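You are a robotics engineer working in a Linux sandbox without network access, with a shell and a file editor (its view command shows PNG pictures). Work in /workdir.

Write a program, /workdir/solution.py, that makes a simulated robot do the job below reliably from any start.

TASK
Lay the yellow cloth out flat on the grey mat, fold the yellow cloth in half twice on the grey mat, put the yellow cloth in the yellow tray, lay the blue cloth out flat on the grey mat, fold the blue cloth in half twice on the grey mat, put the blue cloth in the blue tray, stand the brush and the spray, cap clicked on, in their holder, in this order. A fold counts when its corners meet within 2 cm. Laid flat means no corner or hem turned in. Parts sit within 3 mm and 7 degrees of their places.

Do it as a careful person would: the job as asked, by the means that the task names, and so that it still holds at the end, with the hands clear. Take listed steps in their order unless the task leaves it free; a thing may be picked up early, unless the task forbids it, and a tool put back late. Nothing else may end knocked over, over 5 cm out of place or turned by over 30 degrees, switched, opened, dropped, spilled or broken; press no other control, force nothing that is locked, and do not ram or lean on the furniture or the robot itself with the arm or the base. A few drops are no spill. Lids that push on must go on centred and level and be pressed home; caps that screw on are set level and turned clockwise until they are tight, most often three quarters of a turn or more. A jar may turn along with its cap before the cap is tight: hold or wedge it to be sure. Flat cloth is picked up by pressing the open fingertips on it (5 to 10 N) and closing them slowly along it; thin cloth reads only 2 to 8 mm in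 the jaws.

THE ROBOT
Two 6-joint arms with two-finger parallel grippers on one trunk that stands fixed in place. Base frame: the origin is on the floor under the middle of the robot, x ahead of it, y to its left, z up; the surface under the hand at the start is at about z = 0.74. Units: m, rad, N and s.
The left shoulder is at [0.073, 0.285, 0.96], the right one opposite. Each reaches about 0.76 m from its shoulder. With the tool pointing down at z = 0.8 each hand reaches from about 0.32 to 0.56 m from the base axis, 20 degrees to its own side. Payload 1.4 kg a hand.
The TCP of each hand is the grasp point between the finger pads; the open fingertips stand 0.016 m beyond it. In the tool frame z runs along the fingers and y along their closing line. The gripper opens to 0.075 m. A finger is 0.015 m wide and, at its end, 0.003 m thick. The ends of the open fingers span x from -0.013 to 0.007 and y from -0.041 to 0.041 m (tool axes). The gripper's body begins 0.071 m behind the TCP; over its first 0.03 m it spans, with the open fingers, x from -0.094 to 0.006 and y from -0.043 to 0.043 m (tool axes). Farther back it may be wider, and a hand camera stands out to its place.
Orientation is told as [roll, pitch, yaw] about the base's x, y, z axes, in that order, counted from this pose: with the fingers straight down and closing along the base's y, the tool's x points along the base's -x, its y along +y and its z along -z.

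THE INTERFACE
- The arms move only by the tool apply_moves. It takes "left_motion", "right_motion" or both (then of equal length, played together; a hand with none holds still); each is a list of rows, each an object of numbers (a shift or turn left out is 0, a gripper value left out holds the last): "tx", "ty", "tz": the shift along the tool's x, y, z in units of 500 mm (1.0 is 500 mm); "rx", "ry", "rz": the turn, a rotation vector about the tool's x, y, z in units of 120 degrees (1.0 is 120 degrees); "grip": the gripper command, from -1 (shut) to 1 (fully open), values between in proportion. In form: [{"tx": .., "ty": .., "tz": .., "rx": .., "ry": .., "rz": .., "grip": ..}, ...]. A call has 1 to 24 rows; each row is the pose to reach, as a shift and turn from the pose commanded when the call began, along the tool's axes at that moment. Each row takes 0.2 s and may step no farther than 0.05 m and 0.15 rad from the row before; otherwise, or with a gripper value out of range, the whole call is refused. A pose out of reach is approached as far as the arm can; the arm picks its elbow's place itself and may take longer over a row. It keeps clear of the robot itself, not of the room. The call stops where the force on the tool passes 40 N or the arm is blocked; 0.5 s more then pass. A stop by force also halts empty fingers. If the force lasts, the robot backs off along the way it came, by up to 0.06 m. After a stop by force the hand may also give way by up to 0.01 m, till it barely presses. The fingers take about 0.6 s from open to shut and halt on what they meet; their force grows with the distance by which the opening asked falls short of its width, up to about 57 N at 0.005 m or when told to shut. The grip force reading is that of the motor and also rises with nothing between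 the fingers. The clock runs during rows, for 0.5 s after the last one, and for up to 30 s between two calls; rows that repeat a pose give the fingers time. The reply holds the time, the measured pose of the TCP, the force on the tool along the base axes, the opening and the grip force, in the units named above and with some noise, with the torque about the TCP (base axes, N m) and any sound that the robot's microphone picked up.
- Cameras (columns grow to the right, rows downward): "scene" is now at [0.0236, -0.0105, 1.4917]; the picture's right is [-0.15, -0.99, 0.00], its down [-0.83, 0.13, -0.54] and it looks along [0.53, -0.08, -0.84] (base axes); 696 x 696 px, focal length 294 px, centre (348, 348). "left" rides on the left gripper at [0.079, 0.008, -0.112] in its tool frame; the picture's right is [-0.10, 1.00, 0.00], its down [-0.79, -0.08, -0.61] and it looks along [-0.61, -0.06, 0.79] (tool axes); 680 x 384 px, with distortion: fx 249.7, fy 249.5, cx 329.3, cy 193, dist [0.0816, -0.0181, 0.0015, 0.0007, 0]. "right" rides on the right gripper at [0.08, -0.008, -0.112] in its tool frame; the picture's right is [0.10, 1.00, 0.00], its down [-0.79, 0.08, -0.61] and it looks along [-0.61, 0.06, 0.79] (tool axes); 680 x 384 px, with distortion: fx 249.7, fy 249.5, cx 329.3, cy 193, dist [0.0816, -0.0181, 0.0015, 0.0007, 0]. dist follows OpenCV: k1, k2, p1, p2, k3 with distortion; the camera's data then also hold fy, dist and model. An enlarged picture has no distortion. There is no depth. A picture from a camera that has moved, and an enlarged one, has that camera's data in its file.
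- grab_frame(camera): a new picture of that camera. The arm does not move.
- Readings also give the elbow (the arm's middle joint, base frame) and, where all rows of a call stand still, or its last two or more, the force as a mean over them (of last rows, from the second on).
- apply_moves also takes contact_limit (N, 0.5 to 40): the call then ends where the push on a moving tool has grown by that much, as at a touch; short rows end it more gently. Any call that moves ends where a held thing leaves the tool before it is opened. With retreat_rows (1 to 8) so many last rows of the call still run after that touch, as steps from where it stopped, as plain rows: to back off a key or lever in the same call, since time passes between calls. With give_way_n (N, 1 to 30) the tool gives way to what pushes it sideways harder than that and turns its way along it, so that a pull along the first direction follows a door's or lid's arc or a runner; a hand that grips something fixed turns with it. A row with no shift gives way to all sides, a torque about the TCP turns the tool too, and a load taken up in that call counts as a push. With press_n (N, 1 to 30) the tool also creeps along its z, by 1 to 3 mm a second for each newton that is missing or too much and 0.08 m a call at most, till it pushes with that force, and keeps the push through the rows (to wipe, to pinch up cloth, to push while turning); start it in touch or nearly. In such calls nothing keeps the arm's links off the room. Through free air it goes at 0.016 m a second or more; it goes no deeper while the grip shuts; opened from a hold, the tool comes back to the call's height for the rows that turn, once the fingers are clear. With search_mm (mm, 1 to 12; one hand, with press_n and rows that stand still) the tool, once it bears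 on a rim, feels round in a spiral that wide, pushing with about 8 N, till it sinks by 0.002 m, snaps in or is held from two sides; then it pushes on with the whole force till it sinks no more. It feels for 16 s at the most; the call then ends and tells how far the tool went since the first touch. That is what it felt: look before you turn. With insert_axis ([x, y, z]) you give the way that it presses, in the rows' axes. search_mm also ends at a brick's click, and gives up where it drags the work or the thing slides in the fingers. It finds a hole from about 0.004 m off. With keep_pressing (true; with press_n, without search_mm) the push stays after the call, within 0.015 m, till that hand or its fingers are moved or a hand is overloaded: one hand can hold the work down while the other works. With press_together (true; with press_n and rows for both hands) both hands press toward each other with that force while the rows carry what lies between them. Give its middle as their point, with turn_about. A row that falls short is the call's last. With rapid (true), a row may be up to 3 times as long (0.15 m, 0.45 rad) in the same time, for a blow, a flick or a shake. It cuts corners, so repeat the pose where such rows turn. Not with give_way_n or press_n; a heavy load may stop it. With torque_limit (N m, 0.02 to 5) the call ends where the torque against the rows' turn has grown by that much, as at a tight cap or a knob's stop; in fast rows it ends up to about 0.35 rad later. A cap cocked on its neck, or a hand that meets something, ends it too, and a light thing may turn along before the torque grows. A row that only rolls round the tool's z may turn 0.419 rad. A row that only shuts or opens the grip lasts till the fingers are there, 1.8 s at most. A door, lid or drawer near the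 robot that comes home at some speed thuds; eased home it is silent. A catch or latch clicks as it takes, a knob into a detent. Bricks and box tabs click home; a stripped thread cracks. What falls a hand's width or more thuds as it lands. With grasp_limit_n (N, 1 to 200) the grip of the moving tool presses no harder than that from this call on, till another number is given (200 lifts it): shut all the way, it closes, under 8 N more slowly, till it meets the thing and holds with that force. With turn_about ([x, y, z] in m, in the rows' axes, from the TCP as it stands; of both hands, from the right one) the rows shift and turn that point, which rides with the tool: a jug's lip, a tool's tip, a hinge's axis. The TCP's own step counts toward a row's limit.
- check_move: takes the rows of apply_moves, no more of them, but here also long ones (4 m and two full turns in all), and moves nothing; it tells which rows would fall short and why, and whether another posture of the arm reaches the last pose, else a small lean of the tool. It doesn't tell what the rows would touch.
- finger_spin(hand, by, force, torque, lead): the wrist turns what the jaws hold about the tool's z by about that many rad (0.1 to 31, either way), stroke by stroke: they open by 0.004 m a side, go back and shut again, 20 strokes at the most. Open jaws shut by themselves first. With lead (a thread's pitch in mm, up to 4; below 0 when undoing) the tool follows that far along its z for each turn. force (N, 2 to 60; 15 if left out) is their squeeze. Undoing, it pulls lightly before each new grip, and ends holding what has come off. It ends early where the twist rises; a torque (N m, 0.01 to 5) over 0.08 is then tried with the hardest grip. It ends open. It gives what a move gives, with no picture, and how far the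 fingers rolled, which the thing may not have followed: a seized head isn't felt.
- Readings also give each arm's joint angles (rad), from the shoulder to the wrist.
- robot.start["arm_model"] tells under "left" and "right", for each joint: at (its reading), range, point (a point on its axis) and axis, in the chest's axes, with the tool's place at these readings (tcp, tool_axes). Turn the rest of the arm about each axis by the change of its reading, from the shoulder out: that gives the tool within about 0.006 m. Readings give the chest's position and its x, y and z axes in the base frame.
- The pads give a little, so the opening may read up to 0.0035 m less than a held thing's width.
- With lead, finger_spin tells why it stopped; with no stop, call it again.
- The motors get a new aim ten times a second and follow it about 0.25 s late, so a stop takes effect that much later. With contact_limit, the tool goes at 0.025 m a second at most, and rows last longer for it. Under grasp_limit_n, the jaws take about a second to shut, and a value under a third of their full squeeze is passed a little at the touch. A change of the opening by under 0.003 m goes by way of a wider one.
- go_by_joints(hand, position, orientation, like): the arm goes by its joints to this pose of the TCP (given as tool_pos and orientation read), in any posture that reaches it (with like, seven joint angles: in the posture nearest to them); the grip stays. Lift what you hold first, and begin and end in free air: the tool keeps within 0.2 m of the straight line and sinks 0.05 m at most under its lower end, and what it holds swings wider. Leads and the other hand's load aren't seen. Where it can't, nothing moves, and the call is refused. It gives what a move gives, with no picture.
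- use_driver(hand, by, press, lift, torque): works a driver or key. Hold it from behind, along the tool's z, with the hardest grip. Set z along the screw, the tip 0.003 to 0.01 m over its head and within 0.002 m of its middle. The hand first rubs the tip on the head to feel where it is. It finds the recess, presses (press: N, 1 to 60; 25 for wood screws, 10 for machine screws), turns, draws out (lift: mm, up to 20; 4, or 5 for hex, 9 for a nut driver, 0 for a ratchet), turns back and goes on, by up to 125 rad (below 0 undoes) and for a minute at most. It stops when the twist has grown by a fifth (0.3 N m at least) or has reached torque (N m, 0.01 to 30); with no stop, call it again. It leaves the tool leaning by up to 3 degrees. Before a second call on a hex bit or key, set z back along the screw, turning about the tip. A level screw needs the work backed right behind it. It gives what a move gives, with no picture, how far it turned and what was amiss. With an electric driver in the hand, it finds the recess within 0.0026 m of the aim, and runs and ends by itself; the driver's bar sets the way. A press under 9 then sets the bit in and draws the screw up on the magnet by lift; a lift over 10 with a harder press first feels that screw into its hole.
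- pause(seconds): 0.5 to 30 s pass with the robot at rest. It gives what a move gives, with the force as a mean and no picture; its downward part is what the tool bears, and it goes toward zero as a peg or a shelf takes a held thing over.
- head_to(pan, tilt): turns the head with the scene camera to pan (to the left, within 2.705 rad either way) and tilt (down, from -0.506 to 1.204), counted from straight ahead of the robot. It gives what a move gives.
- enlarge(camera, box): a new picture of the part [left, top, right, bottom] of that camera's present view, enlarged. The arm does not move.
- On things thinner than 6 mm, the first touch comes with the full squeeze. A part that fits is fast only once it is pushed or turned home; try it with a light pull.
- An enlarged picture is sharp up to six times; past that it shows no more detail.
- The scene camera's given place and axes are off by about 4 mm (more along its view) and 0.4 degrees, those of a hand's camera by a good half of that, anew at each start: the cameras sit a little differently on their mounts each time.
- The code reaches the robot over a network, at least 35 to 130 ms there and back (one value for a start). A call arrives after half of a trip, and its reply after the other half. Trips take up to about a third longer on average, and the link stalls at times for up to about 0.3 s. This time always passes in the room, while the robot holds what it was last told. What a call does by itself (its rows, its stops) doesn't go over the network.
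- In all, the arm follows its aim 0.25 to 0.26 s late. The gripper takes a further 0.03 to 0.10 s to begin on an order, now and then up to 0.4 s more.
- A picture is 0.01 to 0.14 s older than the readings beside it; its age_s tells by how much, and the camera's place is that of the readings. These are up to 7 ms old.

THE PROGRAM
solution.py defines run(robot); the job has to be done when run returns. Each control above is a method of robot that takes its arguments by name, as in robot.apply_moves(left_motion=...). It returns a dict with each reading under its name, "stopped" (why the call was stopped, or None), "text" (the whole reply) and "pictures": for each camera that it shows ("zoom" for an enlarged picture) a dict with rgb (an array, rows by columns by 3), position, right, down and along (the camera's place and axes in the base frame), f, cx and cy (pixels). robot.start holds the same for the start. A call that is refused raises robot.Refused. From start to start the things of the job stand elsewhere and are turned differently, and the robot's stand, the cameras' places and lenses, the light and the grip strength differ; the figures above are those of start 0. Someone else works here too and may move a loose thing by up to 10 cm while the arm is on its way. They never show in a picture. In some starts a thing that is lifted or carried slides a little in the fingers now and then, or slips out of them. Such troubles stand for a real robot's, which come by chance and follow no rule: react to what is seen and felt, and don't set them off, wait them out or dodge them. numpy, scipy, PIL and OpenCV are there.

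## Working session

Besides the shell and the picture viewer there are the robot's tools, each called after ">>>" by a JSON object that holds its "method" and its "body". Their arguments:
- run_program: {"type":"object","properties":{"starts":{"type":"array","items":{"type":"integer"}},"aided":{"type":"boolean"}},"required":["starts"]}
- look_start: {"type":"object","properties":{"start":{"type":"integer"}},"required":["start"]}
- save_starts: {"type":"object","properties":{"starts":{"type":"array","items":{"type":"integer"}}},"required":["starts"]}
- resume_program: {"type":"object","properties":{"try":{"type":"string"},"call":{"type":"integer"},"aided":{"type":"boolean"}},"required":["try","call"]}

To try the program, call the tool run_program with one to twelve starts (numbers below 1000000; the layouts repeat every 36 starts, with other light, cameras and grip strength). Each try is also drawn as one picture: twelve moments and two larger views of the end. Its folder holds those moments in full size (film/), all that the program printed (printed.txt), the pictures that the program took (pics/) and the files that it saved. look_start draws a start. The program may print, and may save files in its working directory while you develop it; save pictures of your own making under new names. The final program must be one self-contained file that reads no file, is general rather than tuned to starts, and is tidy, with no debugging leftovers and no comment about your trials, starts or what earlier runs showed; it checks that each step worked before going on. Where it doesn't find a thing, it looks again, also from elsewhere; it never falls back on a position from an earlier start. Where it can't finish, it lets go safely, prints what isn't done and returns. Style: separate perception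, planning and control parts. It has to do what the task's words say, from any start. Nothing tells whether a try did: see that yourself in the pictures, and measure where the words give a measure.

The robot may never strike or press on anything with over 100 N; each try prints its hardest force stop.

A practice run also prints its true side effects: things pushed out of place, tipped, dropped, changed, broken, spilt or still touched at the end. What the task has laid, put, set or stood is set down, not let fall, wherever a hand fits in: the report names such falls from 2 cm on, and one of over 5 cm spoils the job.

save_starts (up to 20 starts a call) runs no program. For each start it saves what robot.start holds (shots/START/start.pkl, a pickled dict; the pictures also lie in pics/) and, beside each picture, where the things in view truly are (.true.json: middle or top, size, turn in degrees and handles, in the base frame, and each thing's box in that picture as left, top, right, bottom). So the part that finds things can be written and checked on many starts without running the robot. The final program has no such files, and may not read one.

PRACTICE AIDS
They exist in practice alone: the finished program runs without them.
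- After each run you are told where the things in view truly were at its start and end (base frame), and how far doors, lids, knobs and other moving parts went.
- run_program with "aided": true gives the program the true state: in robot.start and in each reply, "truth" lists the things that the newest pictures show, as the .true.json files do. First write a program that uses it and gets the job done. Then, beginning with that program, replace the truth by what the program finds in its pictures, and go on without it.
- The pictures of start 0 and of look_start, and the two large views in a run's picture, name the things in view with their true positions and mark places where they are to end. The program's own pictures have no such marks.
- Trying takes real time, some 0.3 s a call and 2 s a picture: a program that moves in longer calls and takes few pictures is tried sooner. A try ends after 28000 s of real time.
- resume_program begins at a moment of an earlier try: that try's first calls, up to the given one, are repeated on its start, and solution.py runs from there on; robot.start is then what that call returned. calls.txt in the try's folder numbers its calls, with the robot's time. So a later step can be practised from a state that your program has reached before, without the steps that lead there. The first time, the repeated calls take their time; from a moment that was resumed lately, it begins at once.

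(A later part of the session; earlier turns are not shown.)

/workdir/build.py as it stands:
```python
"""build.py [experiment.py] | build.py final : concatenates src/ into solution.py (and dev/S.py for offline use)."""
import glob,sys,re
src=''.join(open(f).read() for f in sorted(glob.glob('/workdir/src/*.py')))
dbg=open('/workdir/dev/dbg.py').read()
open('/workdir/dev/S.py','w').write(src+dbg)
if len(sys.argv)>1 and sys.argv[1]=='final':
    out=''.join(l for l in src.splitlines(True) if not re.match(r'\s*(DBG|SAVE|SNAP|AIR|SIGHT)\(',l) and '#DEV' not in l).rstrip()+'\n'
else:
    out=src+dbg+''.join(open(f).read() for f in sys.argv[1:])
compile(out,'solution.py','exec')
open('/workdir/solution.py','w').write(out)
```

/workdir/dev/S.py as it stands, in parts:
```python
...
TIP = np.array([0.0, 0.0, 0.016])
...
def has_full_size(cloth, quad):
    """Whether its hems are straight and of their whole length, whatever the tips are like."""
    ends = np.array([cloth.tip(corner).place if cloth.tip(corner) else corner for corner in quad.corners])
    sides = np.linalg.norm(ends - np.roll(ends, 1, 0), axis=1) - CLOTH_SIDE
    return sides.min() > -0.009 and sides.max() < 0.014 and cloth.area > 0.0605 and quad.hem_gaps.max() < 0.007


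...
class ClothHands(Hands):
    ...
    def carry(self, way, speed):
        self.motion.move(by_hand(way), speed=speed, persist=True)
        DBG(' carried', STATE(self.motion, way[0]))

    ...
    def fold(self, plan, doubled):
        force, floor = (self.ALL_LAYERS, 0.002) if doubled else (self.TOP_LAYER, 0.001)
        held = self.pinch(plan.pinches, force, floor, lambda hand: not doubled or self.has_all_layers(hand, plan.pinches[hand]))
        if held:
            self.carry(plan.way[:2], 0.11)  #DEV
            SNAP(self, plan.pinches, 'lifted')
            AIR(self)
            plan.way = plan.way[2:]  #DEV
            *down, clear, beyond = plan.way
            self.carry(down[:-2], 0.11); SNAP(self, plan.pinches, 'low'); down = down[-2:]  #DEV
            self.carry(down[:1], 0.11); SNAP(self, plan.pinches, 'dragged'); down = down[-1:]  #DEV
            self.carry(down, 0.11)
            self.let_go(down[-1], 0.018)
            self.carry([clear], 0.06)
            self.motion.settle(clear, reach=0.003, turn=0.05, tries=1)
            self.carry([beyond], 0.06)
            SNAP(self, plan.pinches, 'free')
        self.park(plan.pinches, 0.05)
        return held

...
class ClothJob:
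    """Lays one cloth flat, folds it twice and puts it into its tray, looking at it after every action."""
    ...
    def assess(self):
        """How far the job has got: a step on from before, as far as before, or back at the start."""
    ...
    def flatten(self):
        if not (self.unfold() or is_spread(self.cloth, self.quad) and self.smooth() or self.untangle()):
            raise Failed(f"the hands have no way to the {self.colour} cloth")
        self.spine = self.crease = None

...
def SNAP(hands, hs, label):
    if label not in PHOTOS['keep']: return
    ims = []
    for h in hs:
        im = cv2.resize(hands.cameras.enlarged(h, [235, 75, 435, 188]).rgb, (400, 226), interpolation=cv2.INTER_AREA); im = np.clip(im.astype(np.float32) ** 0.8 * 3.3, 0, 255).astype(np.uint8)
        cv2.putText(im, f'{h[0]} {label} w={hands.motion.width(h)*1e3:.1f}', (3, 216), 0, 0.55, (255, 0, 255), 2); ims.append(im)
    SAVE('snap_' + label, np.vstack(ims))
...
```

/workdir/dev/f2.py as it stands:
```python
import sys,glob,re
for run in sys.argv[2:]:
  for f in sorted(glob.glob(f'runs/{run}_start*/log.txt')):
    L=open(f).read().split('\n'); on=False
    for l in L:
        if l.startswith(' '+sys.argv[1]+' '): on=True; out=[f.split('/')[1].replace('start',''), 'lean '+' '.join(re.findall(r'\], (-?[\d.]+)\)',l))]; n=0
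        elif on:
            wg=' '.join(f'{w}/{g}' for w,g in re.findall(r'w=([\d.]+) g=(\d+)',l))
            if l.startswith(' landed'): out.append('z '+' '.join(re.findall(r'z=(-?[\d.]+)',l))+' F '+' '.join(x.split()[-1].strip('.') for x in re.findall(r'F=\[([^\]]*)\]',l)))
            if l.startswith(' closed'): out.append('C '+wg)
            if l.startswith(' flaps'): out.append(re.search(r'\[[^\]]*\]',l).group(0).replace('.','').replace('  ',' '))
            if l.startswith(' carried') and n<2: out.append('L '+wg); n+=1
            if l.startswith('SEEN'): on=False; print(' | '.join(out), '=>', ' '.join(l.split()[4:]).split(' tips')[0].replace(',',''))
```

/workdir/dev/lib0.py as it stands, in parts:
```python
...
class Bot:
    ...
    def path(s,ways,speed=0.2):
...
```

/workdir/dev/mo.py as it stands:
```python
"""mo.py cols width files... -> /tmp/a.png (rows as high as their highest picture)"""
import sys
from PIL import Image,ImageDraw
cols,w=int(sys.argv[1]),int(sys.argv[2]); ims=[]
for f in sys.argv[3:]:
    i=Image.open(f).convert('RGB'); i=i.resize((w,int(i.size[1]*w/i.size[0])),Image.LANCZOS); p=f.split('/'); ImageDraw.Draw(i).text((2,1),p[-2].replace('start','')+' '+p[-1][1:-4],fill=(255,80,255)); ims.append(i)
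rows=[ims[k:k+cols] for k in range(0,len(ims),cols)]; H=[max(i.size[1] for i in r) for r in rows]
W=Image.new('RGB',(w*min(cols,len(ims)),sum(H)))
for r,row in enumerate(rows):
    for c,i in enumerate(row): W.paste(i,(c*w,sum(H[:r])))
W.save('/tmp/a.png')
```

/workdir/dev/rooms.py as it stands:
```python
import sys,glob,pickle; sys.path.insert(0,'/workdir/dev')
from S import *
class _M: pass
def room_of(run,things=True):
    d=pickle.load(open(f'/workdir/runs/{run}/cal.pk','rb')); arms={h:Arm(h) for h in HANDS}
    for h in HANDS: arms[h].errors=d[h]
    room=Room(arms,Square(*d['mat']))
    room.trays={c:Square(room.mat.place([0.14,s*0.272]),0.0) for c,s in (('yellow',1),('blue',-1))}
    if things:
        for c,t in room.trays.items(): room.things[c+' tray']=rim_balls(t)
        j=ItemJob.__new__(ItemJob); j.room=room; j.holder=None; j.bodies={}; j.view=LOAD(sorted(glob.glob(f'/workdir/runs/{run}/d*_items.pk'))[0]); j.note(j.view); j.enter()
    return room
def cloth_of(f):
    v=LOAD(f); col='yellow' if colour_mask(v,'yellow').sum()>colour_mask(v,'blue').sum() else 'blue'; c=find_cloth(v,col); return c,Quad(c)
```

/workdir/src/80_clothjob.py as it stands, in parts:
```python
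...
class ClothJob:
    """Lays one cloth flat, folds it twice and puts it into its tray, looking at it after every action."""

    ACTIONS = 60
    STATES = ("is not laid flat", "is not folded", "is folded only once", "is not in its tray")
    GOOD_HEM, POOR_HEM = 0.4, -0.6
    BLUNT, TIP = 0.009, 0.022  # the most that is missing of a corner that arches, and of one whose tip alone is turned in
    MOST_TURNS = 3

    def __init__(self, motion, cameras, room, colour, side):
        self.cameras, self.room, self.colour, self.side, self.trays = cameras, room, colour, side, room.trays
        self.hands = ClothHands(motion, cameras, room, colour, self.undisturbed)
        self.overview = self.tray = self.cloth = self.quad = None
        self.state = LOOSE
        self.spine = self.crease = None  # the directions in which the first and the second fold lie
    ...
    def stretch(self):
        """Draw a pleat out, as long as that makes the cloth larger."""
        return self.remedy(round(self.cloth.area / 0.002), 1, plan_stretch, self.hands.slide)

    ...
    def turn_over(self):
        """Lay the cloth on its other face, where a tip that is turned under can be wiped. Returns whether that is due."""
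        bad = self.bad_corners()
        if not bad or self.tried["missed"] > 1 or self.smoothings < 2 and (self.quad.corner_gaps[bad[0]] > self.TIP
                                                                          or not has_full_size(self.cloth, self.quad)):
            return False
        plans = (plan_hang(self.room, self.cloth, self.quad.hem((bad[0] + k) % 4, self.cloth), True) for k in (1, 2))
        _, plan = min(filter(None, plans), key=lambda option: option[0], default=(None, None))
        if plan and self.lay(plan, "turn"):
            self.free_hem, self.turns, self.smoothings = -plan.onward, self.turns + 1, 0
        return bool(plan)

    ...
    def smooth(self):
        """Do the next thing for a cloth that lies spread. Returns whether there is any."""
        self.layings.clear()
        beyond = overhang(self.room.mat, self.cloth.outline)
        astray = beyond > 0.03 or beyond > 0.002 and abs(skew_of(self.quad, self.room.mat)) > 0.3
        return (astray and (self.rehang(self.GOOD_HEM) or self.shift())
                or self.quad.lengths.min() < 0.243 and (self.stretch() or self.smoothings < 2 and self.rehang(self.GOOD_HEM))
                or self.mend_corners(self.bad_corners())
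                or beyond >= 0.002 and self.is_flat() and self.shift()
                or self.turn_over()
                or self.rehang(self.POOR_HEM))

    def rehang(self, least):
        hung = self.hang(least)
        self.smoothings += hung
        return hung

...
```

```bash
cd /workdir && python3 - <<'E'
f='src/70_clothhands.py'; s=open(f).read()
s=s.replace('''            self.carry(down[:-2], 0.11); SNAP(self, plan.pinches, 'low'); down = down[-2:]  #DEV
            self.carry(down[:1], 0.11); SNAP(self, plan.pinches, 'dragged'); down = down[-1:]  #DEV
''','')
open(f,'w').write(s)
E
python3 build.py dev/e23.py; cat > dev/dry.py <<'E'
"""dry.py RUN... : the policy's choices on saved pictures, with mock hands"""
import sys,glob,time,os; sys.path.insert(0,'/workdir/dev')
import S
from rooms import *
S.DBG=lambda *a: None
class Mock:
    def __getattr__(s,n): return lambda *a,**k: (acts.append(n+('F' if getattr(a[0],'flipped',0) else '')), True)[1]
for run in sys.argv[1:]:
    room=room_of(run if glob.glob(f'/workdir/runs/{run}/d*_items.pk') else '033_'+run.split('_')[1])
    for f in sorted(glob.glob(f'/workdir/runs/{run}/d*.pk')):
        if any(w in f for w in ('items','flaps','tray','empty','before','moved')): continue
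        j=ClothJob(None,None,room,'yellow',1); j.hands=Mock(); j.cloth,j.quad=cloth_of(f); j.tray=room.trays['yellow']; j.fresh='heap' in f; acts=[]; t=time.time()
        if 'turn' in f: j.layings=['turn']; j.free_hem=np.array([1.0,0])
        for _ in range(4):
            j.state=j.assess()
            if j.state: acts.append('FLAT'); break
            j.flatten()
            if acts[-1][:4] in ('hang','drag','span'): break
        print(run,f.split('/')[-1],(j.quad.lengths*1e3).round(),(j.quad.corner_gaps*1e3).round(),acts,round(time.time()-t,1))
E
cd /tmp && python3 /workdir/dev/dry.py 047_start12 034_start2 034_start9 2>&1 | tail -40
```

```text
047_start12 d001_heap.pk [257. 260. 253. 239.] [13.  1. 13.  1.] ['slide', 'hang'] 2.9
047_start12 d003_turn.pk [251. 205. 258. 201.] [2. 7. 2. 8.] ['wipe', 'hang'] 1.0
047_start12 d006_wipe.pk [206. 256. 199. 251.] [7. 4. 2. 1.] ['slide', 'hang'] 1.5
034_start2 d002_heap.pk [157. 240. 149. 152.] [21. 22. 34.  7.] ['drag'] 0.2
034_start2 d004_drag.pk [260. 245. 230. 249.] [ 2. 19.  7. 16.] ['slide', 'slide', 'slide', 'slide'] 5.8
034_start2 d006_shift.pk [260. 250. 229. 253.] [ 1.  8.  2. 15.] ['hang'] 5.7
034_start2 d011_hang.pk [256. 252. 249. 254.] [ 1.  4.  1. 16.] ['wipe', 'hangF'] 3.0
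034_start2 d013_corner_lift.pk [251. 255. 251. 254.] [ 5.  1. 16.  1.] ['wipe', 'hangF'] 2.3
034_start2 d015_corner_pull.pk [249. 247. 245. 246.] [ 7.  1. 12.  1.] ['wipe', 'hang'] 4.0
034_start2 d017_corner_lift.pk [249. 254. 248. 247.] [ 6.  2. 18.  2.] ['wipe', 'hang'] 3.0
034_start2 d022_hang.pk [239. 252. 222. 256.] [19.  1. 15.  3.] ['hang'] 1.7
034_start2 d027_hang.pk [241. 252. 254. 253.] [10.  0. 14.  2.] ['slide', 'hang'] 1.7
034_start2 d029_stretch.pk [248. 252. 252. 249.] [ 8.  1. 14.  2.] ['wipe', 'hang'] 4.6
034_start2 d031_corner_lift.pk [247. 258. 249. 250.] [ 8.  1. 17.  2.] ['wipe', 'hang'] 3.5
034_start2 d033_corner_pull.pk [245. 245. 240. 248.] [11.  0. 10.  2.] ['hang'] 6.0
034_start2 d035_corner_lift.pk [245. 256. 244. 248.] [10.  0. 17.  2.] ['hang'] 1.2
034_start2 d037_hang.pk [208. 254. 206. 250.] [20.  0.  8.  0.] ['hang'] 3.7
034_start9 d002_heap.pk [188. 235. 131. 184.] [31. 31. 20. 12.] ['drag'] 0.3
034_start9 d004_drag.pk [270. 246. 181. 257.] [ 4. 29. 23.  9.] ['hang'] 0.9
034_start9 d009_hang.pk [262. 251. 223. 250.] [11.  9.  2. 17.] ['hang'] 4.3
034_start9 d014_hang.pk [253. 221. 248. 237.] [ 6.  6. 20.  8.] ['slide', 'hang'] 1.7
034_start9 d016_stretch.pk [248. 251. 250. 238.] [ 4.  8. 21.  7.] ['slide', 'hang'] 2.1
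034_start9 d018_stretch.pk [248. 248. 255. 253.] [ 3.  6. 19.  3.] ['wipe', 'hangF'] 2.2
034_start9 d020_corner_lift.pk [251. 251. 255. 253.] [ 3.  7. 22.  2.] ['wipe', 'hang'] 2.5
034_start9 d022_corner_lift.pk [251. 252. 256. 252.] [ 3.  7. 18.  2.] ['hangF'] 2.3
034_start9 d027_hang.pk [255. 240. 254. 239.] [ 9.  1. 19.  2.] ['slide', 'hang'] 2.0
034_start9 d029_stretch.pk [251. 250. 254. 249.] [ 4.  2. 20.  1.] ['wipe', 'hangF'] 3.1
034_start9 d031_corner_lift.pk [253. 256. 254. 250.] [ 4.  3. 21.  1.] ['wipe', 'hangF'] 2.6
034_start9 d033_corner_lift.pk [253. 257. 253. 246.] [ 3.  3. 23.  1.] ['wipe', 'hang'] 4.4
034_start9 d042_fold1.pk [127. 260. 123. 254.] [1. 3. 4. 2.] ['hang'] 0.8
034_start9 d051_fold2.pk [180. 123. 130. 149.] [39.  4.  5.  4.] ['hang'] 2.1
```

```bash
cd /workdir && python3 - <<'E'
def sub(f, a, b, n=1):
    s=open(f).read(); assert s.count(a)>=1, (f,a); open(f,'w').write(s.replace(a,b) if n==0 else s.replace(a,b,n))
f='src/80_clothjob.py'
sub(f,'''        if not bad or self.tried["missed"] > 1 or self.smoothings < 2 and (self.quad.corner_gaps[bad[0]] > self.TIP
                                                                          or not has_full_size(self.cloth, self.quad)):
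''','''        if not bad or self.tried["missed"] > 1 or self.smoothings < 2 and self.quad.corner_gaps[bad[0]] > self.TIP:
''')
sub(f,'''                or self.quad.lengths.min() < 0.243 and (self.stretch() or self.smoothings < 2 and self.rehang(self.GOOD_HEM))
''','''                or self.quad.lengths.min() < 0.243 and self.stretch()
                or self.quad.lengths.min() < 0.232 and self.smoothings < 3 and self.rehang(self.POOR_HEM)
''')
sub(f,'BLUNT, TIP = 0.009, 0.022','BLUNT, TIP = 0.009, 0.025')
E
python3 build.py dev/e23.py
```

```text
(no output)
```

>>> {"method": "run_program", "body": {"starts": [0,2,5,6,9,12,1,4,7,8,24,14]}}

```text
start 0: the program ran to its end; ended at 399 s after 258 calls; force stops 0; side effects: none; picture: runs/048_start0/film.png
truly, at the start (base frame, m): yellow cloth middle [0.34, 0.263, 0.753]; grey mat top [0.433, 0.01, 0.74], turned -90.0 degrees; yellow tray top [0.573, 0.282, 0.744], turned -90.0 degrees; blue cloth middle [0.4, -0.291, 0.752]; blue tray top [0.573, -0.262, 0.744], turned -90.0 degrees; screen spray middle [0.371, -0.538, 0.786], turned -27.0 degrees; dust brush middle [0.495, -0.501, 0.787], turned 123.0 degrees; spray cap middle [0.325, -0.314, 0.754], turned 64.0 degrees; parcel box right front ear middle [0.297, -0.701, 0.741], turned to -0.0 degrees (shut 90.0, open 0.0); parcel box inner wall middle [0.418, -0.648, 0.741], turned to -0.0 degrees (shut 90.0, open 0.0); mended phone middle [0.468, -0.565, 0.748], turned -174.0 degrees; parcel box wall top middle [0.418, -0.675, 0.741], turned to -0.0 degrees (shut 90.0, open 0.0); parcel box front wall middle [0.418, -0.703, 0.741], turned to -0.0 degrees (shut 90.0, open 0.0); parcel box right side middle [0.297, -0.793, 0.741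], turned to 0.0 degrees (shut 90.0, open 0.0); parcel box middle [0.418, -0.793, 0.741], turned -180.0 degrees
truly, at the end (base frame, m): yellow cloth middle [0.436, -0.008, 0.743]; grey mat top [0.433, 0.01, 0.74], turned -90.0 degrees; yellow tray top [0.573, 0.282, 0.744], turned -90.0 degrees; blue cloth middle [0.4, -0.291, 0.752]; blue tray top [0.573, -0.262, 0.744], turned -90.0 degrees; screen spray middle [0.371, -0.538, 0.786], turned -27.0 degrees; dust brush middle [0.495, -0.501, 0.787], turned 123.0 degrees; spray cap middle [0.325, -0.314, 0.754], turned 64.0 degrees
truly, parts that move: parcel box right front ear turns from 90 (shut) to 0 (open) degrees: -0 at the start, -0 to -0 on the way, -0 at the end; parcel box inner wall turns from 90 (shut) to 0 (open) degrees: -0 at the start, -0 to -0 on the way, -0 at the end; parcel box wall top turns from 90 (shut) to 0 (open) degrees: -0 at the start, -0 to -0 on the way, -0 at the end; parcel box front wall turns from 90 (shut) to 0 (open) degrees: -0 at the start, -0 to -0 on the way, -0 at the end; parcel box right side turns from 90 (shut) to 0 (open) degrees: 0 at the start, 0 to 0 on the way, 0 at the end

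start 2: the program ran to its end; ended at 402 s after 232 calls; force stops 0; side effects: none; picture: runs/048_start2/film.png
truly, at the start (base frame, m): yellow cloth middle [0.459, 0.367, 0.754]; grey mat top [0.533, 0.11, 0.74], turned -90.0 degrees; yellow tray top [0.673, 0.382, 0.744], turned -90.0 degrees; blue cloth middle [0.456, -0.201, 0.755]; blue tray top [0.673, -0.162, 0.744], turned -90.0 degrees; screen spray middle [0.468, -0.334, 0.786], turned -16.0 degrees; dust brush middle [0.409, -0.401, 0.787], turned -177.0 degrees; spray cap middle [0.392, -0.275, 0.754], turned 106.0 degrees; blue tray middle [0.673, -0.162, 0.75], turned -90.0 degrees
truly, at the end (base frame, m): yellow cloth middle [0.477, 0.067, 0.747]; grey mat top [0.533, 0.11, 0.74], turned -90.0 degrees; yellow tray top [0.673, 0.382, 0.744], turned -90.0 degrees; blue cloth middle [0.455, -0.201, 0.755]; blue tray top [0.673, -0.162, 0.744], turned -90.0 degrees; screen spray middle [0.468, -0.334, 0.786], turned -16.0 degrees; dust brush middle [0.409, -0.401, 0.787], turned -177.0 degrees; spray cap middle [0.392, -0.275, 0.754], turned 106.0 degrees

start 5: the program ran to its end; ended at 395 s after 260 calls; force stops 0; side effects: none; picture: runs/048_start5/film.png
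truly, at the start (base frame, m): yellow cloth middle [0.307, 0.305, 0.754]; grey mat top [0.383, 0.01, 0.74], turned -90.0 degrees; yellow tray top [0.523, 0.282, 0.744], turned -90.0 degrees; blue cloth middle [0.35, -0.291, 0.752]; blue tray top [0.523, -0.262, 0.744], turned -90.0 degrees; screen spray middle [0.231, -0.522, 0.786], turned 78.0 degrees; dust brush middle [0.297, -0.468, 0.787], turned 169.0 degrees; spray cap middle [0.254, -0.343, 0.754], turned -115.0 degrees; parcel box right front ear middle [0.247, -0.701, 0.741], turned to -0.0 degrees (shut 90.0, open 0.0); parcel box inner wall middle [0.368, -0.648, 0.741], turned to -0.0 degrees (shut 90.0, open 0.0); mended phone middle [0.418, -0.565, 0.748], turned -174.0 degrees; parcel box wall top middle [0.368, -0.675, 0.741], turned to -0.0 degrees (shut 90.0, open 0.0); parcel box front wall middle [0.368, -0.703, 0.741], turned to -0.0 degrees (shut 90.0, open 0.0); parcel box right side middle [0.247, -0.793, 0.741], turned to 0.0 degrees (shut 90.0, open 0.0); yellow tray middle [0.523, 0.282, 0.75], turned -90.0 degrees; parcel box middle [0.368, -0.793, 0.741], turned -180.0 degrees
truly, at the end (base frame, m): yellow cloth middle [0.432, 0.051, 0.745]; grey mat top [0.383, 0.01, 0.74], turned -90.0 degrees; yellow tray top [0.523, 0.282, 0.744], turned -90.0 degrees; blue cloth middle [0.35, -0.291, 0.752]; blue tray top [0.523, -0.262, 0.744], turned -90.0 degrees; screen spray middle [0.231, -0.522, 0.786], turned 78.0 degrees; dust brush middle [0.297, -0.468, 0.787], turned 169.0 degrees; spray cap middle [0.254, -0.343, 0.754], turned -115.0 degrees; yellow tray middle [0.523, 0.282, 0.75], turned -90.0 degrees; blue tray middle [0.523, -0.262, 0.75], turned -90.0 degrees
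truly, parts that move: parcel box right front ear turns from 90 (shut) to 0 (open) degrees: -0 at the start, -0 to -0 on the way, -0 at the end; parcel box inner wall turns from 90 (shut) to 0 (open) degrees: -0 at the start, -0 to -0 on the way, -0 at the end; parcel box wall top turns from 90 (shut) to 0 (open) degrees: -0 at the start, -0 to -0 on the way, -0 at the end; parcel box front wall turns from 90 (shut) to 0 (open) degrees: -0 at the start, -0 to -0 on the way, -0 at the end; parcel box right side turns from 90 (shut) to 0 (open) degrees: 0 at the start, 0 to 0 on the way, 0 at the end

start 6: the program ran to its end; ended at 391 s after 238 calls; force stops 0; side effects: none; picture: runs/048_start6/film.png
truly, at the start (base frame, m): yellow cloth middle [0.398, 0.229, 0.755]; grey mat top [0.483, 0.01, 0.74], turned -90.0 degrees; blue cloth middle [0.39, -0.273, 0.752]; blue tray top [0.623, -0.262, 0.744], turned -90.0 degrees; screen spray middle [0.327, -0.4, 0.786], turned -65.0 degrees; dust brush middle [0.405, -0.441, 0.787], turned -131.0 degrees; spray cap middle [0.411, -0.517, 0.754], turned -166.0 degrees; parcel box right front ear middle [0.347, -0.701, 0.741], turned to -0.0 degrees (shut 90.0, open 0.0); parcel box inner wall middle [0.468, -0.648, 0.741], turned to -0.0 degrees (shut 90.0, open 0.0); parcel box wall top middle [0.468, -0.675, 0.741], turned to -0.0 degrees (shut 90.0, open 0.0); mended phone middle [0.518, -0.565, 0.748], turned -174.0 degrees; parcel box right side middle [0.347, -0.793, 0.741], turned to 0.0 degrees (shut 90.0, open 0.0); parcel box front wall middle [0.468, -0.703, 0.741], turned to -0.0 degrees (shut 90.0, open 0.0); parcel box middle [0.468, -0.793, 0.741], turned -180.0 degrees
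truly, at the end (base frame, m): yellow cloth middle [0.53, -0.022, 0.744]; grey mat top [0.483, 0.01, 0.74], turned -90.0 degrees; yellow tray top [0.623, 0.282, 0.744], turned -90.0 degrees; blue cloth middle [0.39, -0.273, 0.752]; blue tray top [0.623, -0.262, 0.744], turned -90.0 degrees; screen spray middle [0.327, -0.4, 0.786], turned -65.0 degrees; dust brush middle [0.405, -0.441, 0.787], turned -131.0 degrees; spray cap middle [0.411, -0.517, 0.754], turned -166.0 degrees
truly, parts that move: parcel box right front ear turns from 90 (shut) to 0 (open) degrees: -0 at the start, -0 to -0 on the way, -0 at the end; parcel box inner wall turns from 90 (shut) to 0 (open) degrees: -0 at the start, -0 to -0 on the way, -0 at the end; parcel box wall top turns from 90 (shut) to 0 (open) degrees: -0 at the start, -0 to -0 on the way, -0 at the end; parcel box right side turns from 90 (shut) to 0 (open) degrees: 0 at the start, 0 to 0 on the way, 0 at the end; parcel box front wall turns from 90 (shut) to 0 (open) degrees: -0 at the start, -0 to -0 on the way, -0 at the end

start 9: the program ran to its end; ended at 408 s after 277 calls; force stops 0; side effects: none; picture: runs/048_start9/film.png
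truly, at the start (base frame, m): yellow cloth middle [0.396, 0.314, 0.754]; grey mat top [0.483, 0.06, 0.74], turned -90.0 degrees; blue cloth middle [0.45, -0.241, 0.752]; blue tray top [0.623, -0.212, 0.744], turned -90.0 degrees; screen spray middle [0.323, -0.362, 0.786], turned -135.0 degrees; dust brush middle [0.319, -0.449, 0.787], turned -48.0 degrees; spray cap middle [0.448, -0.456, 0.754], turned -175.0 degrees; parcel box right front ear middle [0.347, -0.651, 0.741], turned to -0.0 degrees (shut 90.0, open 0.0); parcel box inner wall middle [0.468, -0.598, 0.741], turned to -0.0 degrees (shut 90.0, open 0.0); parcel box wall top middle [0.468, -0.625, 0.741], turned to -0.0 degrees (shut 90.0, open 0.0); parcel box right side middle [0.347, -0.743, 0.741], turned to 0.0 degrees (shut 90.0, open 0.0); parcel box front wall middle [0.468, -0.653, 0.741], turned to -0.0 degrees (shut 90.0, open 0.0); mended phone middle [0.518, -0.515, 0.748], turned -174.0 degrees; parcel box middle [0.468, -0.743, 0.741], turned -180.0 degrees; parcel box right back ear middle [0.348, -0.834, 0.741], turned to 0.0 degrees (shut 90.0, open 0.0); parcel box left front ear middle [0.589, -0.651, 0.741], turned to -0.0 degrees (shut 90.0, open 0.0)
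truly, at the end (base frame, m): yellow cloth middle [0.519, 0.054, 0.75]; grey mat top [0.483, 0.06, 0.74], turned -90.0 degrees; yellow tray top [0.623, 0.332, 0.744], turned -90.0 degrees; blue cloth middle [0.45, -0.241, 0.752]; blue tray top [0.623, -0.212, 0.744], turned -90.0 degrees; screen spray middle [0.323, -0.362, 0.786], turned -135.0 degrees; dust brush middle [0.319, -0.449, 0.787], turned -48.0 degrees; spray cap middle [0.448, -0.456, 0.754], turned -175.0 degrees
truly, parts that move: parcel box right front ear turns from 90 (shut) to 0 (open) degrees: -0 at the start, -0 to -0 on the way, -0 at the end; parcel box inner wall turns from 90 (shut) to 0 (open) degrees: -0 at the start, -0 to -0 on the way, -0 at the end; parcel box wall top turns from 90 (shut) to 0 (open) degrees: -0 at the start, -0 to -0 on the way, -0 at the end; parcel box right side turns from 90 (shut) to 0 (open) degrees: 0 at the start, 0 to 0 on the way, 0 at the end; parcel box front wall turns from 90 (shut) to 0 (open) degrees: -0 at the start, -0 to -0 on the way, -0 at the end; parcel box right back ear turns from 90 (shut) to 0 (open) degrees: 0 at the start, 0 to 0 on the way, 0 at the end; parcel box left front ear turns from 90 (shut) to 0 (open) degrees: -0 at the start, -0 to -0 on the way, -0 at the end

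start 12: the program ran to its end; ended at 383 s after 238 calls; force stops 0; side effects: none; picture: runs/048_start12/film.png
truly, at the start (base frame, m): yellow cloth middle [0.353, 0.289, 0.754]; grey mat top [0.433, 0.06, 0.74], turned -90.0 degrees; yellow tray top [0.573, 0.332, 0.744], turned -90.0 degrees; blue cloth middle [0.369, -0.241, 0.755]; blue tray top [0.573, -0.212, 0.744], turned -90.0 degrees; screen spray middle [0.317, -0.435, 0.786], turned 21.0 degrees; dust brush middle [0.304, -0.31, 0.787], turned 169.0 degrees; spray cap middle [0.384, -0.343, 0.754], turned -131.0 degrees; blue tray middle [0.573, -0.212, 0.75], turned -90.0 degrees
truly, at the end (base frame, m): yellow cloth middle [0.38, 0.053, 0.751]; grey mat top [0.433, 0.06, 0.74], turned -90.0 degrees; yellow tray top [0.573, 0.332, 0.744], turned -90.0 degrees; blue cloth middle [0.369, -0.241, 0.755]; blue tray top [0.573, -0.212, 0.744], turned -90.0 degrees; screen spray middle [0.317, -0.435, 0.786], turned 21.0 degrees; dust brush middle [0.304, -0.31, 0.787], turned 169.0 degrees; spray cap middle [0.384, -0.343, 0.754], turned -131.0 degrees

start 1: the program ran to its end; ended at 402 s after 256 calls; force stops 0; side effects: none; picture: runs/048_start1/film.png
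truly, at the start (base frame, m): yellow cloth middle [0.356, 0.372, 0.754]; grey mat top [0.433, 0.11, 0.74], turned -90.0 degrees; yellow tray top [0.573, 0.382, 0.744], turned -90.0 degrees; blue cloth middle [0.362, -0.206, 0.753]; blue tray top [0.573, -0.162, 0.744], turned -90.0 degrees; screen spray middle [0.288, -0.233, 0.786], turned -154.0 degrees; dust brush middle [0.314, -0.306, 0.787], turned 88.0 degrees; spray cap middle [0.364, -0.388, 0.754], turned 134.0 degrees; blue tray middle [0.573, -0.162, 0.75], turned -90.0 degrees; yellow tray middle [0.573, 0.382, 0.75], turned -90.0 degrees
truly, at the end (base frame, m): yellow cloth middle [0.356, 0.372, 0.754]; grey mat top [0.433, 0.11, 0.74], turned -90.0 degrees; yellow tray top [0.573, 0.382, 0.744], turned -90.0 degrees; blue cloth middle [0.486, 0.093, 0.746]; blue tray top [0.573, -0.162, 0.744], turned -90.0 degrees; screen spray middle [0.288, -0.233, 0.786], turned -154.0 degrees; dust brush middle [0.314, -0.306, 0.787], turned 88.0 degrees; spray cap middle [0.364, -0.388, 0.754], turned 134.0 degrees; mended phone middle [0.468, -0.465, 0.748], turned -174.0 degrees
truly, parts that move: parcel box inner wall turns from 90 (shut) to 0 (open) degrees: -0 at the start, -0 to -0 on the way, -0 at the end; parcel box wall top turns from 90 (shut) to 0 (open) degrees: -0 at the start, -0 to -0 on the way, -0 at the end; parcel box front wall turns from 90 (shut) to 0 (open) degrees: -0 at the start, -0 to -0 on the way, -0 at the end; parcel box right front ear turns from 90 (shut) to 0 (open) degrees: -0 at the start, -0 to -0 on the way, -0 at the end

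start 4: the program ran to its end; ended at 380 s after 254 calls; force stops 0; side effects: none; picture: runs/048_start4/film.png
truly, at the start (base frame, m): yellow cloth middle [0.454, 0.262, 0.754]; grey mat top [0.533, -0.04, 0.74], turned -90.0 degrees; yellow tray top [0.673, 0.232, 0.744], turned -90.0 degrees; blue cloth middle [0.45, -0.328, 0.751]; blue tray top [0.673, -0.312, 0.744], turned -90.0 degrees; screen spray middle [0.432, -0.619, 0.786], turned -109.0 degrees; dust brush middle [0.378, -0.438, 0.787], turned 124.0 degrees; spray cap middle [0.496, -0.549, 0.754], turned 158.0 degrees; parcel box right front ear middle [0.397, -0.751, 0.741], turned to -0.0 degrees (shut 90.0, open 0.0)
truly, at the end (base frame, m): yellow cloth middle [0.475, 0.01, 0.744]; grey mat top [0.533, -0.04, 0.74], turned -90.0 degrees; yellow tray top [0.673, 0.232, 0.744], turned -90.0 degrees; blue cloth middle [0.692, -0.297, 0.75]; blue tray top [0.673, -0.312, 0.744], turned -90.0 degrees; screen spray middle [0.432, -0.619, 0.786], turned -109.0 degrees; dust brush middle [0.378, -0.438, 0.787], turned 124.0 degrees; spray cap middle [0.496, -0.549, 0.754], turned 158.0 degrees
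truly, parts that move: parcel box right front ear turns from 90 (shut) to 0 (open) degrees: -0 at the start, -0 to -0 on the way, -0 at the end; parcel box inner wall turns from 90 (shut) to 0 (open) degrees: -0 at the start, -0 to -0 on the way, -0 at the end; parcel box wall top turns from 90 (shut) to 0 (open) degrees: -0 at the start, -0 to -0 on the way, -0 at the end; parcel box left front ear turns from 90 (shut) to 0 (open) degrees: -0 at the start, -0 to -0 on the way, -0 at the end; parcel box front wall turns from 90 (shut) to 0 (open) degrees: -0 at the start, -0 to -0 on the way, -0 at the end

start 7: the program ran to its end; ended at 386 s after 261 calls; force stops 1, the hardest at 40 N; side effects: none; picture: runs/048_start7/film.png
truly, at the start (base frame, m): yellow cloth middle [0.4, 0.226, 0.753]; grey mat top [0.483, 0.01, 0.74], turned -90.0 degrees; yellow tray top [0.623, 0.282, 0.744], turned -90.0 degrees; blue cloth middle [0.42, -0.241, 0.754]; blue tray top [0.623, -0.262, 0.744], turned -90.0 degrees; screen spray middle [0.304, -0.49, 0.786], turned -147.0 degrees; dust brush middle [0.342, -0.387, 0.787], turned -176.0 degrees; spray cap middle [0.377, -0.452, 0.754], turned 79.0 degrees; blue tray middle [0.623, -0.262, 0.75], turned -90.0 degrees
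truly, at the end (base frame, m): yellow cloth middle [0.427, 0.153, 0.749]; grey mat top [0.483, 0.01, 0.74], turned -90.0 degrees; yellow tray top [0.623, 0.282, 0.744], turned -90.0 degrees; blue cloth middle [0.425, -0.06, 0.748]; blue tray top [0.623, -0.262, 0.744], turned -90.0 degrees; screen spray middle [0.304, -0.49, 0.786], turned -147.0 degrees; dust brush middle [0.342, -0.387, 0.787], turned -176.0 degrees; spray cap middle [0.377, -0.452, 0.754], turned 79.0 degrees
truly, parts that move: parcel box inner wall turns from 90 (shut) to 0 (open) degrees: -0 at the start, -0 to -0 on the way, -0 at the end; parcel box wall top turns from 90 (shut) to 0 (open) degrees: -0 at the start, -0 to -0 on the way, -0 at the end; parcel box front wall turns from 90 (shut) to 0 (open) degrees: -0 at the start, -0 to -0 on the way, -0 at the end; parcel box left front ear turns from 90 (shut) to 0 (open) degrees: -0 at the start, -0 to -0 on the way, -0 at the end

start 8: the program ran to its end; ended at 431 s after 279 calls; force stops 0; side effects: none; picture: runs/048_start8/film.png
truly, at the start (base frame, m): yellow cloth middle [0.4, 0.392, 0.754]; grey mat top [0.483, 0.06, 0.74], turned -90.0 degrees; yellow tray top [0.623, 0.332, 0.744], turned -90.0 degrees; blue cloth middle [0.393, -0.271, 0.754]; blue tray top [0.623, -0.212, 0.744], turned -90.0 degrees; screen spray middle [0.39, -0.442, 0.786], turned 59.0 degrees; dust brush middle [0.315, -0.332, 0.787], turned 90.0 degrees; spray cap middle [0.297, -0.378, 0.754], turned 39.0 degrees; blue tray middle [0.623, -0.212, 0.75], turned -90.0 degrees; mended phone middle [0.518, -0.515, 0.748], turned -174.0 degrees
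truly, at the end (base frame, m): yellow cloth middle [0.4, 0.392, 0.754]; grey mat top [0.483, 0.06, 0.74], turned -90.0 degrees; yellow tray top [0.623, 0.332, 0.744], turned -90.0 degrees; blue cloth middle [0.635, -0.199, 0.748]; blue tray top [0.623, -0.212, 0.744], turned -90.0 degrees; screen spray middle [0.39, -0.442, 0.786], turned 59.0 degrees; dust brush middle [0.315, -0.332, 0.787], turned 90.0 degrees; spray cap middle [0.297, -0.378, 0.754], turned 39.0 degrees
truly, parts that move: parcel box inner wall turns from 90 (shut) to 0 (open) degrees: -0 at the start, -0 to -0 on the way, -0 at the end; parcel box wall top turns from 90 (shut) to 0 (open) degrees: -0 at the start, -0 to -0 on the way, -0 at the end; parcel box right front ear turns from 90 (shut) to 0 (open) degrees: -0 at the start, -0 to -0 on the way, -0 at the end; parcel box front wall turns from 90 (shut) to 0 (open) degrees: -0 at the start, -0 to -0 on the way, -0 at the end; parcel box left front ear turns from 90 (shut) to 0 (open) degrees: -0 at the start, -0 to -0 on the way, -0 at the end

start 24: the program ran to its end; ended at 398 s after 242 calls; force stops 0; side effects: none; picture: runs/048_start24/film.png
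truly, at the start (base frame, m): yellow cloth middle [0.45, 0.224, 0.755]; grey mat top [0.533, 0.01, 0.74], turned -90.0 degrees; yellow tray top [0.673, 0.282, 0.744], turned -90.0 degrees; blue cloth middle [0.45, -0.288, 0.755]; blue tray top [0.673, -0.262, 0.744], turned -90.0 degrees; screen spray middle [0.379, -0.437, 0.786], turned -156.0 degrees; dust brush middle [0.366, -0.503, 0.787], turned -14.0 degrees; spray cap middle [0.494, -0.502, 0.754], turned -59.0 degrees; parcel box right front ear middle [0.397, -0.701, 0.741], turned to -0.0 degrees (shut 90.0, open 0.0); parcel box inner wall middle [0.518, -0.648, 0.741], turned to -0.0 degrees (shut 90.0, open 0.0); parcel box right side middle [0.397, -0.793, 0.741], turned to 0.0 degrees (shut 90.0, open 0.0); parcel box wall top middle [0.518, -0.675, 0.741], turned to -0.0 degrees (shut 90.0, open 0.0); mended phone middle [0.568, -0.565, 0.748], turned -174.0 degrees
truly, at the end (base frame, m): yellow cloth middle [0.434, 0.149, 0.747]; grey mat top [0.533, 0.01, 0.74], turned -90.0 degrees; yellow tray top [0.673, 0.282, 0.744], turned -90.0 degrees; blue cloth middle [0.535, 0.019, 0.746]; blue tray top [0.673, -0.262, 0.744], turned -90.0 degrees; screen spray middle [0.379, -0.437, 0.786], turned -156.0 degrees; dust brush middle [0.366, -0.503, 0.787], turned -14.0 degrees; spray cap middle [0.494, -0.502, 0.754], turned -59.0 degrees
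truly, parts that move: parcel box right front ear turns from 90 (shut) to 0 (open) degrees: -0 at the start, -0 to -0 on the way, -0 at the end; parcel box inner wall turns from 90 (shut) to 0 (open) degrees: -0 at the start, -0 to -0 on the way, -0 at the end; parcel box right side turns from 90 (shut) to 0 (open) degrees: 0 at the start, 0 to 0 on the way, 0 at the end; parcel box wall top turns from 90 (shut) to 0 (open) degrees: -0 at the start, -0 to -0 on the way, -0 at the end; parcel box front wall turns from 90 (shut) to 0 (open) degrees: -0 at the start, -0 to -0 on the way, -0 at the end

start 14: the program ran to its end; ended at 377 s after 262 calls; force stops 0; side effects: none; picture: runs/048_start14/film.png
truly, at the start (base frame, m): yellow cloth middle [0.393, 0.193, 0.755]; grey mat top [0.483, -0.04, 0.74], turned -90.0 degrees; yellow tray top [0.623, 0.232, 0.744], turned -90.0 degrees; blue cloth middle [0.402, -0.343, 0.759]; blue tray top [0.623, -0.312, 0.744], turned -90.0 degrees; screen spray middle [0.317, -0.538, 0.786], turned 133.0 degrees; dust brush middle [0.368, -0.482, 0.787], turned 178.0 degrees; spray cap middle [0.322, -0.45, 0.754], turned 148.0 degrees; parcel box right front ear middle [0.347, -0.751, 0.741], turned to -0.0 degrees (shut 90.0, open 0.0); parcel box inner wall middle [0.468, -0.698, 0.741], turned to -0.0 degrees (shut 90.0, open 0.0); mended phone middle [0.518, -0.615, 0.748], turned -174.0 degrees; parcel box wall top middle [0.468, -0.725, 0.741], turned to -0.0 degrees (shut 90.0, open 0.0); parcel box right side middle [0.347, -0.843, 0.741], turned to 0.0 degrees (shut 90.0, open 0.0); parcel box front wall middle [0.468, -0.753, 0.741], turned to -0.0 degrees (shut 90.0, open 0.0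)
truly, at the end (base frame, m): yellow cloth middle [0.637, 0.222, 0.749]; grey mat top [0.483, -0.04, 0.74], turned -90.0 degrees; yellow tray top [0.623, 0.232, 0.744], turned -90.0 degrees; blue cloth middle [0.638, -0.306, 0.748]; blue tray top [0.623, -0.312, 0.744], turned -90.0 degrees; screen spray middle [0.317, -0.538, 0.786], turned 133.0 degrees; dust brush middle [0.368, -0.482, 0.787], turned 178.0 degrees; spray cap middle [0.322, -0.45, 0.754], turned 148.0 degrees
truly, parts that move: parcel box right front ear turns from 90 (shut) to 0 (open) degrees: -0 at the start, -0 to -0 on the way, -0 at the end; parcel box inner wall turns from 90 (shut) to 0 (open) degrees: -0 at the start, -0 to -0 on the way, -0 at the end; parcel box wall top turns from 90 (shut) to 0 (open) degrees: -0 at the start, -0 to -0 on the way, -0 at the end; parcel box right side turns from 90 (shut) to 0 (open) degrees: 0 at the start, 0 to 0 on the way, 0 at the end; parcel box front wall turns from 90 (shut) to 0 (open) degrees: -0 at the start, -0 to -0 on the way, -0 at the end; parcel box left front ear turns from 90 (shut) to 0 (open) degrees: -0 at the start, -0 to -0 on the way, -0 at the end
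```

```bash
cd /workdir; cat dev/hist.py; python3 dev/hist.py 048
```

```text
import sys,glob,re
for d in sorted(glob.glob(f'/workdir/runs/{sys.argv[1]}_start*'),key=lambda d:int(d.split('start')[1].split('_')[0])):
    out=[]
    for l in open(d+'/log.txt'):
        m=re.match(r'SEEN (\w+) (\w+) d(\d+) A=(\d+).*t=(\d+)',l)
        if m: out.append(f"{m[2][:11]}:{m[4]}")
        elif l.startswith('STATE') and l[6]!='0': out[-1]+='='+'LFHQS'[int(l[6])]
        elif l.startswith('FORCED'): out[-1]+='!'
        elif l.startswith(('FAILED','DONE','Traceback')): out.append(l.strip()[:34])
        elif 'DISTURBED' in l: out.append('DIST')
        elif 'flaps' in l: out.append('<'+''.join(re.findall(r'flaps (\w)\w+ \[(.*?)\]',l)[0]).replace('.','')+'>')
        elif l.startswith('   !') and 'left the tool' not in l: out.append('{'+l[5:50].strip()+'}')
    print(d.split('start')[1],' '.join(out))
0 heap:293 drag:550 stretch:594 stretch:630 corner_wipe:628 turn:481 corner_wipe:480 hang:638=F fold1:333 hang:327 hang:312 hang:367 span:419 hang:599! fold1:338 FAILED time
1 heap:168 drag:591 stretch:591 corner_wipe:591 turn:522 hang:613 stretch:617 stretch:586 stretch:624 hang:618 hang:592 stretch:594! fold1:336 hang:289 hang:312 FAILED time
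2 heap:266 drag:596 hang:640 hang:626 stretch:641 hang:556 stretch:638 hang:622 stretch:643 hang:637 hang:626! fold1:288 hang:248 FAILED time
4 heap:220 drag:586 shift:583 hang:601 stretch:632=F fold1:325=H <l105 101> <r121 101> fold2:182!=S DONE [#163 t=229.3 real=688] heap:306 drag:503 hang:609 stretch:629=F fold1:328=H <l119 101> <r 93 101> fold2:186 FAILED time
5 heap:292 drag:310 drag:309 drag:584 hang:562 {115 apply_moves left hand out of reach, appro} {116 apply_moves None ['the right forearm lean} hang:629 corner_wipe:629 hang:631 hang:638 {185 apply_moves None ['the left forearm leant} hang:637 hang:634=F fold1:333=H <l107 103> <r111 105> fold2:180 FAILED time
6 heap:288 drag:496 stretch:587 hang:644=F fold1:326=H hang:297 hang:323 hang:315 hang:290 span:368 hang:518 hang:519 stretch:521 FAILED time
7 heap:198 unhook:113 drag:275 {81 apply_moves stopped in row 5 (right hand):} hang:520 stretch:538 stretch:540 hang:506 stretch:518 stretch:529 hang:552 stretch:582 hang:616 stretch:629=F fold1:325=H <l67 97> <r 99 101> fold2:216 FAILED time
8 heap:178 drag:447 hang:615 stretch:619 corner_wipe:619 hang:646=F fold1:329=H <l107 101> <r 93 103> fold2:173 span:317 hang:560 hang:637=F fold1:327=H <l 97 105> <r93 99> fold2:174=Q=S DONE [#279 t=431.0 real=1202]
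9 heap:302 drag:517 hang:633 corner_wipe:631=F fold1:330 hang:278 hang:357 hang:612 stretch:619 corner_wipe:622 turn:509 hang:624! fold1:321=H <l109  89> <r 99 105> fold2:182 span:197 FAILED time
12 heap:305 drag:620 corner_wipe:622 shift:634=F fold1:326=H <l103 119> <r93 99> fold2:192 span:181 drag:224 span:335 hang:302 unhook:181 span:166 drag:219 hang:169 FAILED time
14 heap:150 drag:306 hang:620=F fold1:329=H <l103 103> <r 99 105> fold2:175!=S DONE [#140 t=195.8 real=663] heap:268 drag:567 stretch:615 stretch:618 hang:646=F fold1:335=H <l123 113> <r101  99> fold2:176!=S DONE [#262 t=376.4 real=1193]
24 heap:146 drag:340 span:280 hang:316 drag:298 span:469 hang:526 hang:556 hang:589 hang:542 stretch:577 stretch:578 hang:520 FAILED time
```

```bash
cd /workdir && python3 dev/f2.py fold1 048 | sed 's/| L[^=]*//' | cut -c1-170; python3 dev/f2.py fold2 048 | cut -c1-250; grep -h " fold1 " runs/048*/log.txt | grep -v SEEN | cut -c1-30 | tr '\n' ';'; python3 dev/mo.py 9 220 runs/048_start*/d*_fold1.jpg runs/048_start*/d*_fold2.jpg
```

```text
048_0 | lean 0.2 0.2 | z 0.9 1.7 F 4 10 | C 1.9/57 1.8/56 => A=333 len [267 129 255 129] cgap [7 6 1 2] hgap 3
048_0 | lean 0.2 0.2 | z -0.1 1.6 F 11 11 | C 1.7/57 1.3/57 => A=338 len [289 138 247 125] cgap [9 33 6 3] hgap 26
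048_1 | lean 0.2 0.2 | z 1.6 0.4 F 10 10 | C 1.7/60 1.7/60 => A=336 len [125 258 131 276] cgap [19 6 3 5] hgap 18
048_12 | lean 0.2 0.2 | z 1.8 0.3 F 6 6 | C 1.6/60 1.9/59 => A=326 len [257 126 253 129] cgap [1 4 1 2] hgap 5
048_14 | lean 0.2 0.2 | z 0.5 1.8 F 9 6 | C 2.2/12 2.3/9 => A=329 len [124 259 133 253] cgap [1 4 5 2] hgap 3
048_14 | lean 0.2 0.2 | z 0.6 0.9 F 9 8 | C 2.2/26 2.2/23 => A=335 len [259 131 255 129] cgap [1 5 1 2] hgap 4
048_2 | lean 0.2 0.7 | z 1.2 2.3 F 6 7 | C 1.7/55 2.1/26 => A=288 len [135 248 109 248] cgap [14 7 25 5] hgap 22
048_4 | lean 0.6 0.2 | z 1.5 0.9 F 7 6 | C 1.8/54 2.3/8 => A=325 len [127 255 126 258] cgap [2 2 1 6] hgap 3
048_4 | lean 0.2 0.2 | z 0.9 0.0 F 7 10 | C 1.7/13 2.5/7 => A=328 len [262 128 253 127] cgap [2 7 1 0] hgap 6
048_5 | lean 0.2 0.2 | z 0.7 1.0 F 8 6 | C 1.9/53 2.1/10 => A=333 len [263 132 257 125] cgap [0 5 2 2] hgap 4
048_6 | lean 0.2 0.2 | z 0.2 0.6 F 10 9 | C 1.9/57 1.8/57 => A=326 len [127 260 126 255] cgap [1 3 2 2] hgap 2
048_7 | lean 0.2 0.2 | z 2.9 1.0 F 7 4 | C 1.9/59 1.6/59 => A=325 len [260 125 254 129] cgap [6 1 2 3] hgap 3
048_8 | lean 0.2 0.2 | z 0.4 -0.3 F 7 10 | C 2.9/8 1.6/52 => A=329 len [256 126 262 129] cgap [1 3 7 2] hgap 3
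048_8 | lean 0.2 0.2 | z 0.8 0.5 F 5 6 | C 2.2/7 1.7/52 => A=327 len [256 127 260 126] cgap [0 2 3 1] hgap 2
048_9 | lean 0.2 0.2 | z 1.1 0.8 F 6 6 | C 1.8/54 2.2/8 => A=330 len [128 260 124 266] cgap [4 3 5 7] hgap 8
048_9 | lean 0.2 0.2 | z 0.9 0.2 F 10 9 | C 1.8/54 2.2/9 => A=321 len [126 260 125 255] cgap [0 3 4 3] hgap 2
048_12 | lean 0.5 0.6 | z -1.0 -6.0 F 24 27 | C 2.0/53 1.9/59 | [103 119] | [93 99] | L 2.0/53 1.9/59 | L 2.0/54 1.9/59 => A=192 len [155 179 125 127] cgap [8 43 5 1] hgap 31
048_14 | lean 0.5 0.6 | z -1.2 -1.1 F 24 23 | C 4.6/13 4.8/11 | [103 103] | [ 99 105] | L 2.4/53 2.0/53 | L 2.4/53 2.0/53 => A=175 len [133 125 143 132] cgap [2 3 4 4] hgap 5
048_14 | lean 0.5 0.6 | z -3.0 -2.0 F 26 24 | C 5.3/14 3.0/9 | [123 113] | [101 99] | L 3.7/7 2.5/7 | L 3.7/8 2.8/8 => A=176 len [147 126 134 130] cgap [16 2 2 6] hgap 13
048_4 | lean 0.5 0.6 | z -4.5 -4.3 F 26 22 | C 3.0/9 6.4/17 | [105 101] | [121 101] | L 2.9/7 2.1/54 | L 2.9/7 2.1/54 => A=182 len [138 138 126 141] cgap [10 3 3 2] hgap 7
048_4 | lean 0.5 0.6 | z -5.2 -6.6 F 27 26 | C 3.5/14 4.4/18 | [119 101] | [ 93 101] | L 2.9/12 2.2/6 | L 3.0/13 2.3/6 => A=186 len [164 128 135 130] cgap [28 3 2 5] hgap 22
048_5 | lean 0.5 0.6 | z -1.1 -4.1 F 20 28 | C 3.1/7 5.9/8 | [107 103] | [111 105] | L 3.1/7 2.4/53 | L 3.4/7 2.4/53 => A=180 len [137 153 126 132] cgap [6 17 4 4] hgap 15
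048_7 | lean 0.5 0.6 | z 1.1 -5.5 F 23 27 | C 1.9/59 1.7/59 | [67 97] | [ 99 101] | L 1.9/59 1.7/59 | L 1.9/59 1.7/59 => A=216 len [204 120 106 229] cgap [56 2 3 1] hgap 22
048_8 | lean 0.5 0.6 | z -5.7 -6.4 F 26 26 | C 4.9/9 2.2/52 | [107 101] | [ 93 103] | L 1.8/52 2.2/52 | L 1.8/52 2.2/52 => A=173 len [135 121 138 134] cgap [7 4 0 11] hgap 16
048_8 | lean 0.5 0.6 | z -4.5 -8.7 F 24 26 | C 7.9/29 3.0/13 | [ 97 105] | [93 99] | L 3.4/6 2.6/12 | L 4.2/10 3.1/12 => A=174 len [133 126 137 134] cgap [4 3 5 2] hgap 2
048_9 | lean 0.5 0.6 | z -6.5 -3.5 F 29 26 | C 1.5/54 4.9/7 | [109 89] | [ 99 105] | L 1.5/54 1.8/54 | L 1.5/54 1.8/54 => A=182 len [176 115 140 136] cgap [39 7 13 9] hgap 26
 fold1 60.0 [-0.0, -0.26] {'le; fold1 60.0 [0.0, -0.26] {'lef; fold1 -70.0 [-0.29, -0.0] {'l; fold1 60.0 [0.0, -0.35] {'lef; fold1 -60.0 [-0.43, 0.0] {'le; fold1 60.0 [0.0, -0.34] {'lef; fold1 90.0 [0.28, 0.0] {'left; fold1 -80.0 [-0.76, -0.0] {'l; fold1 80.0 [0.31, -0.57] {'le; fold1 60.0 [0.6, -0.01] {'lef; fold1 110.0 [0.61, 0.41] {'le; fold1 -110.0 [0.41, 0.61] {'l; fold1 -110.0 [0.59, 0.66] {'l; fold1 -110.0 [0.59, 0.66] {'l; fold1 110.0 [0.61, 0.41] {'le; fold1 110.0 [0.61, 0.41] {'le;
```

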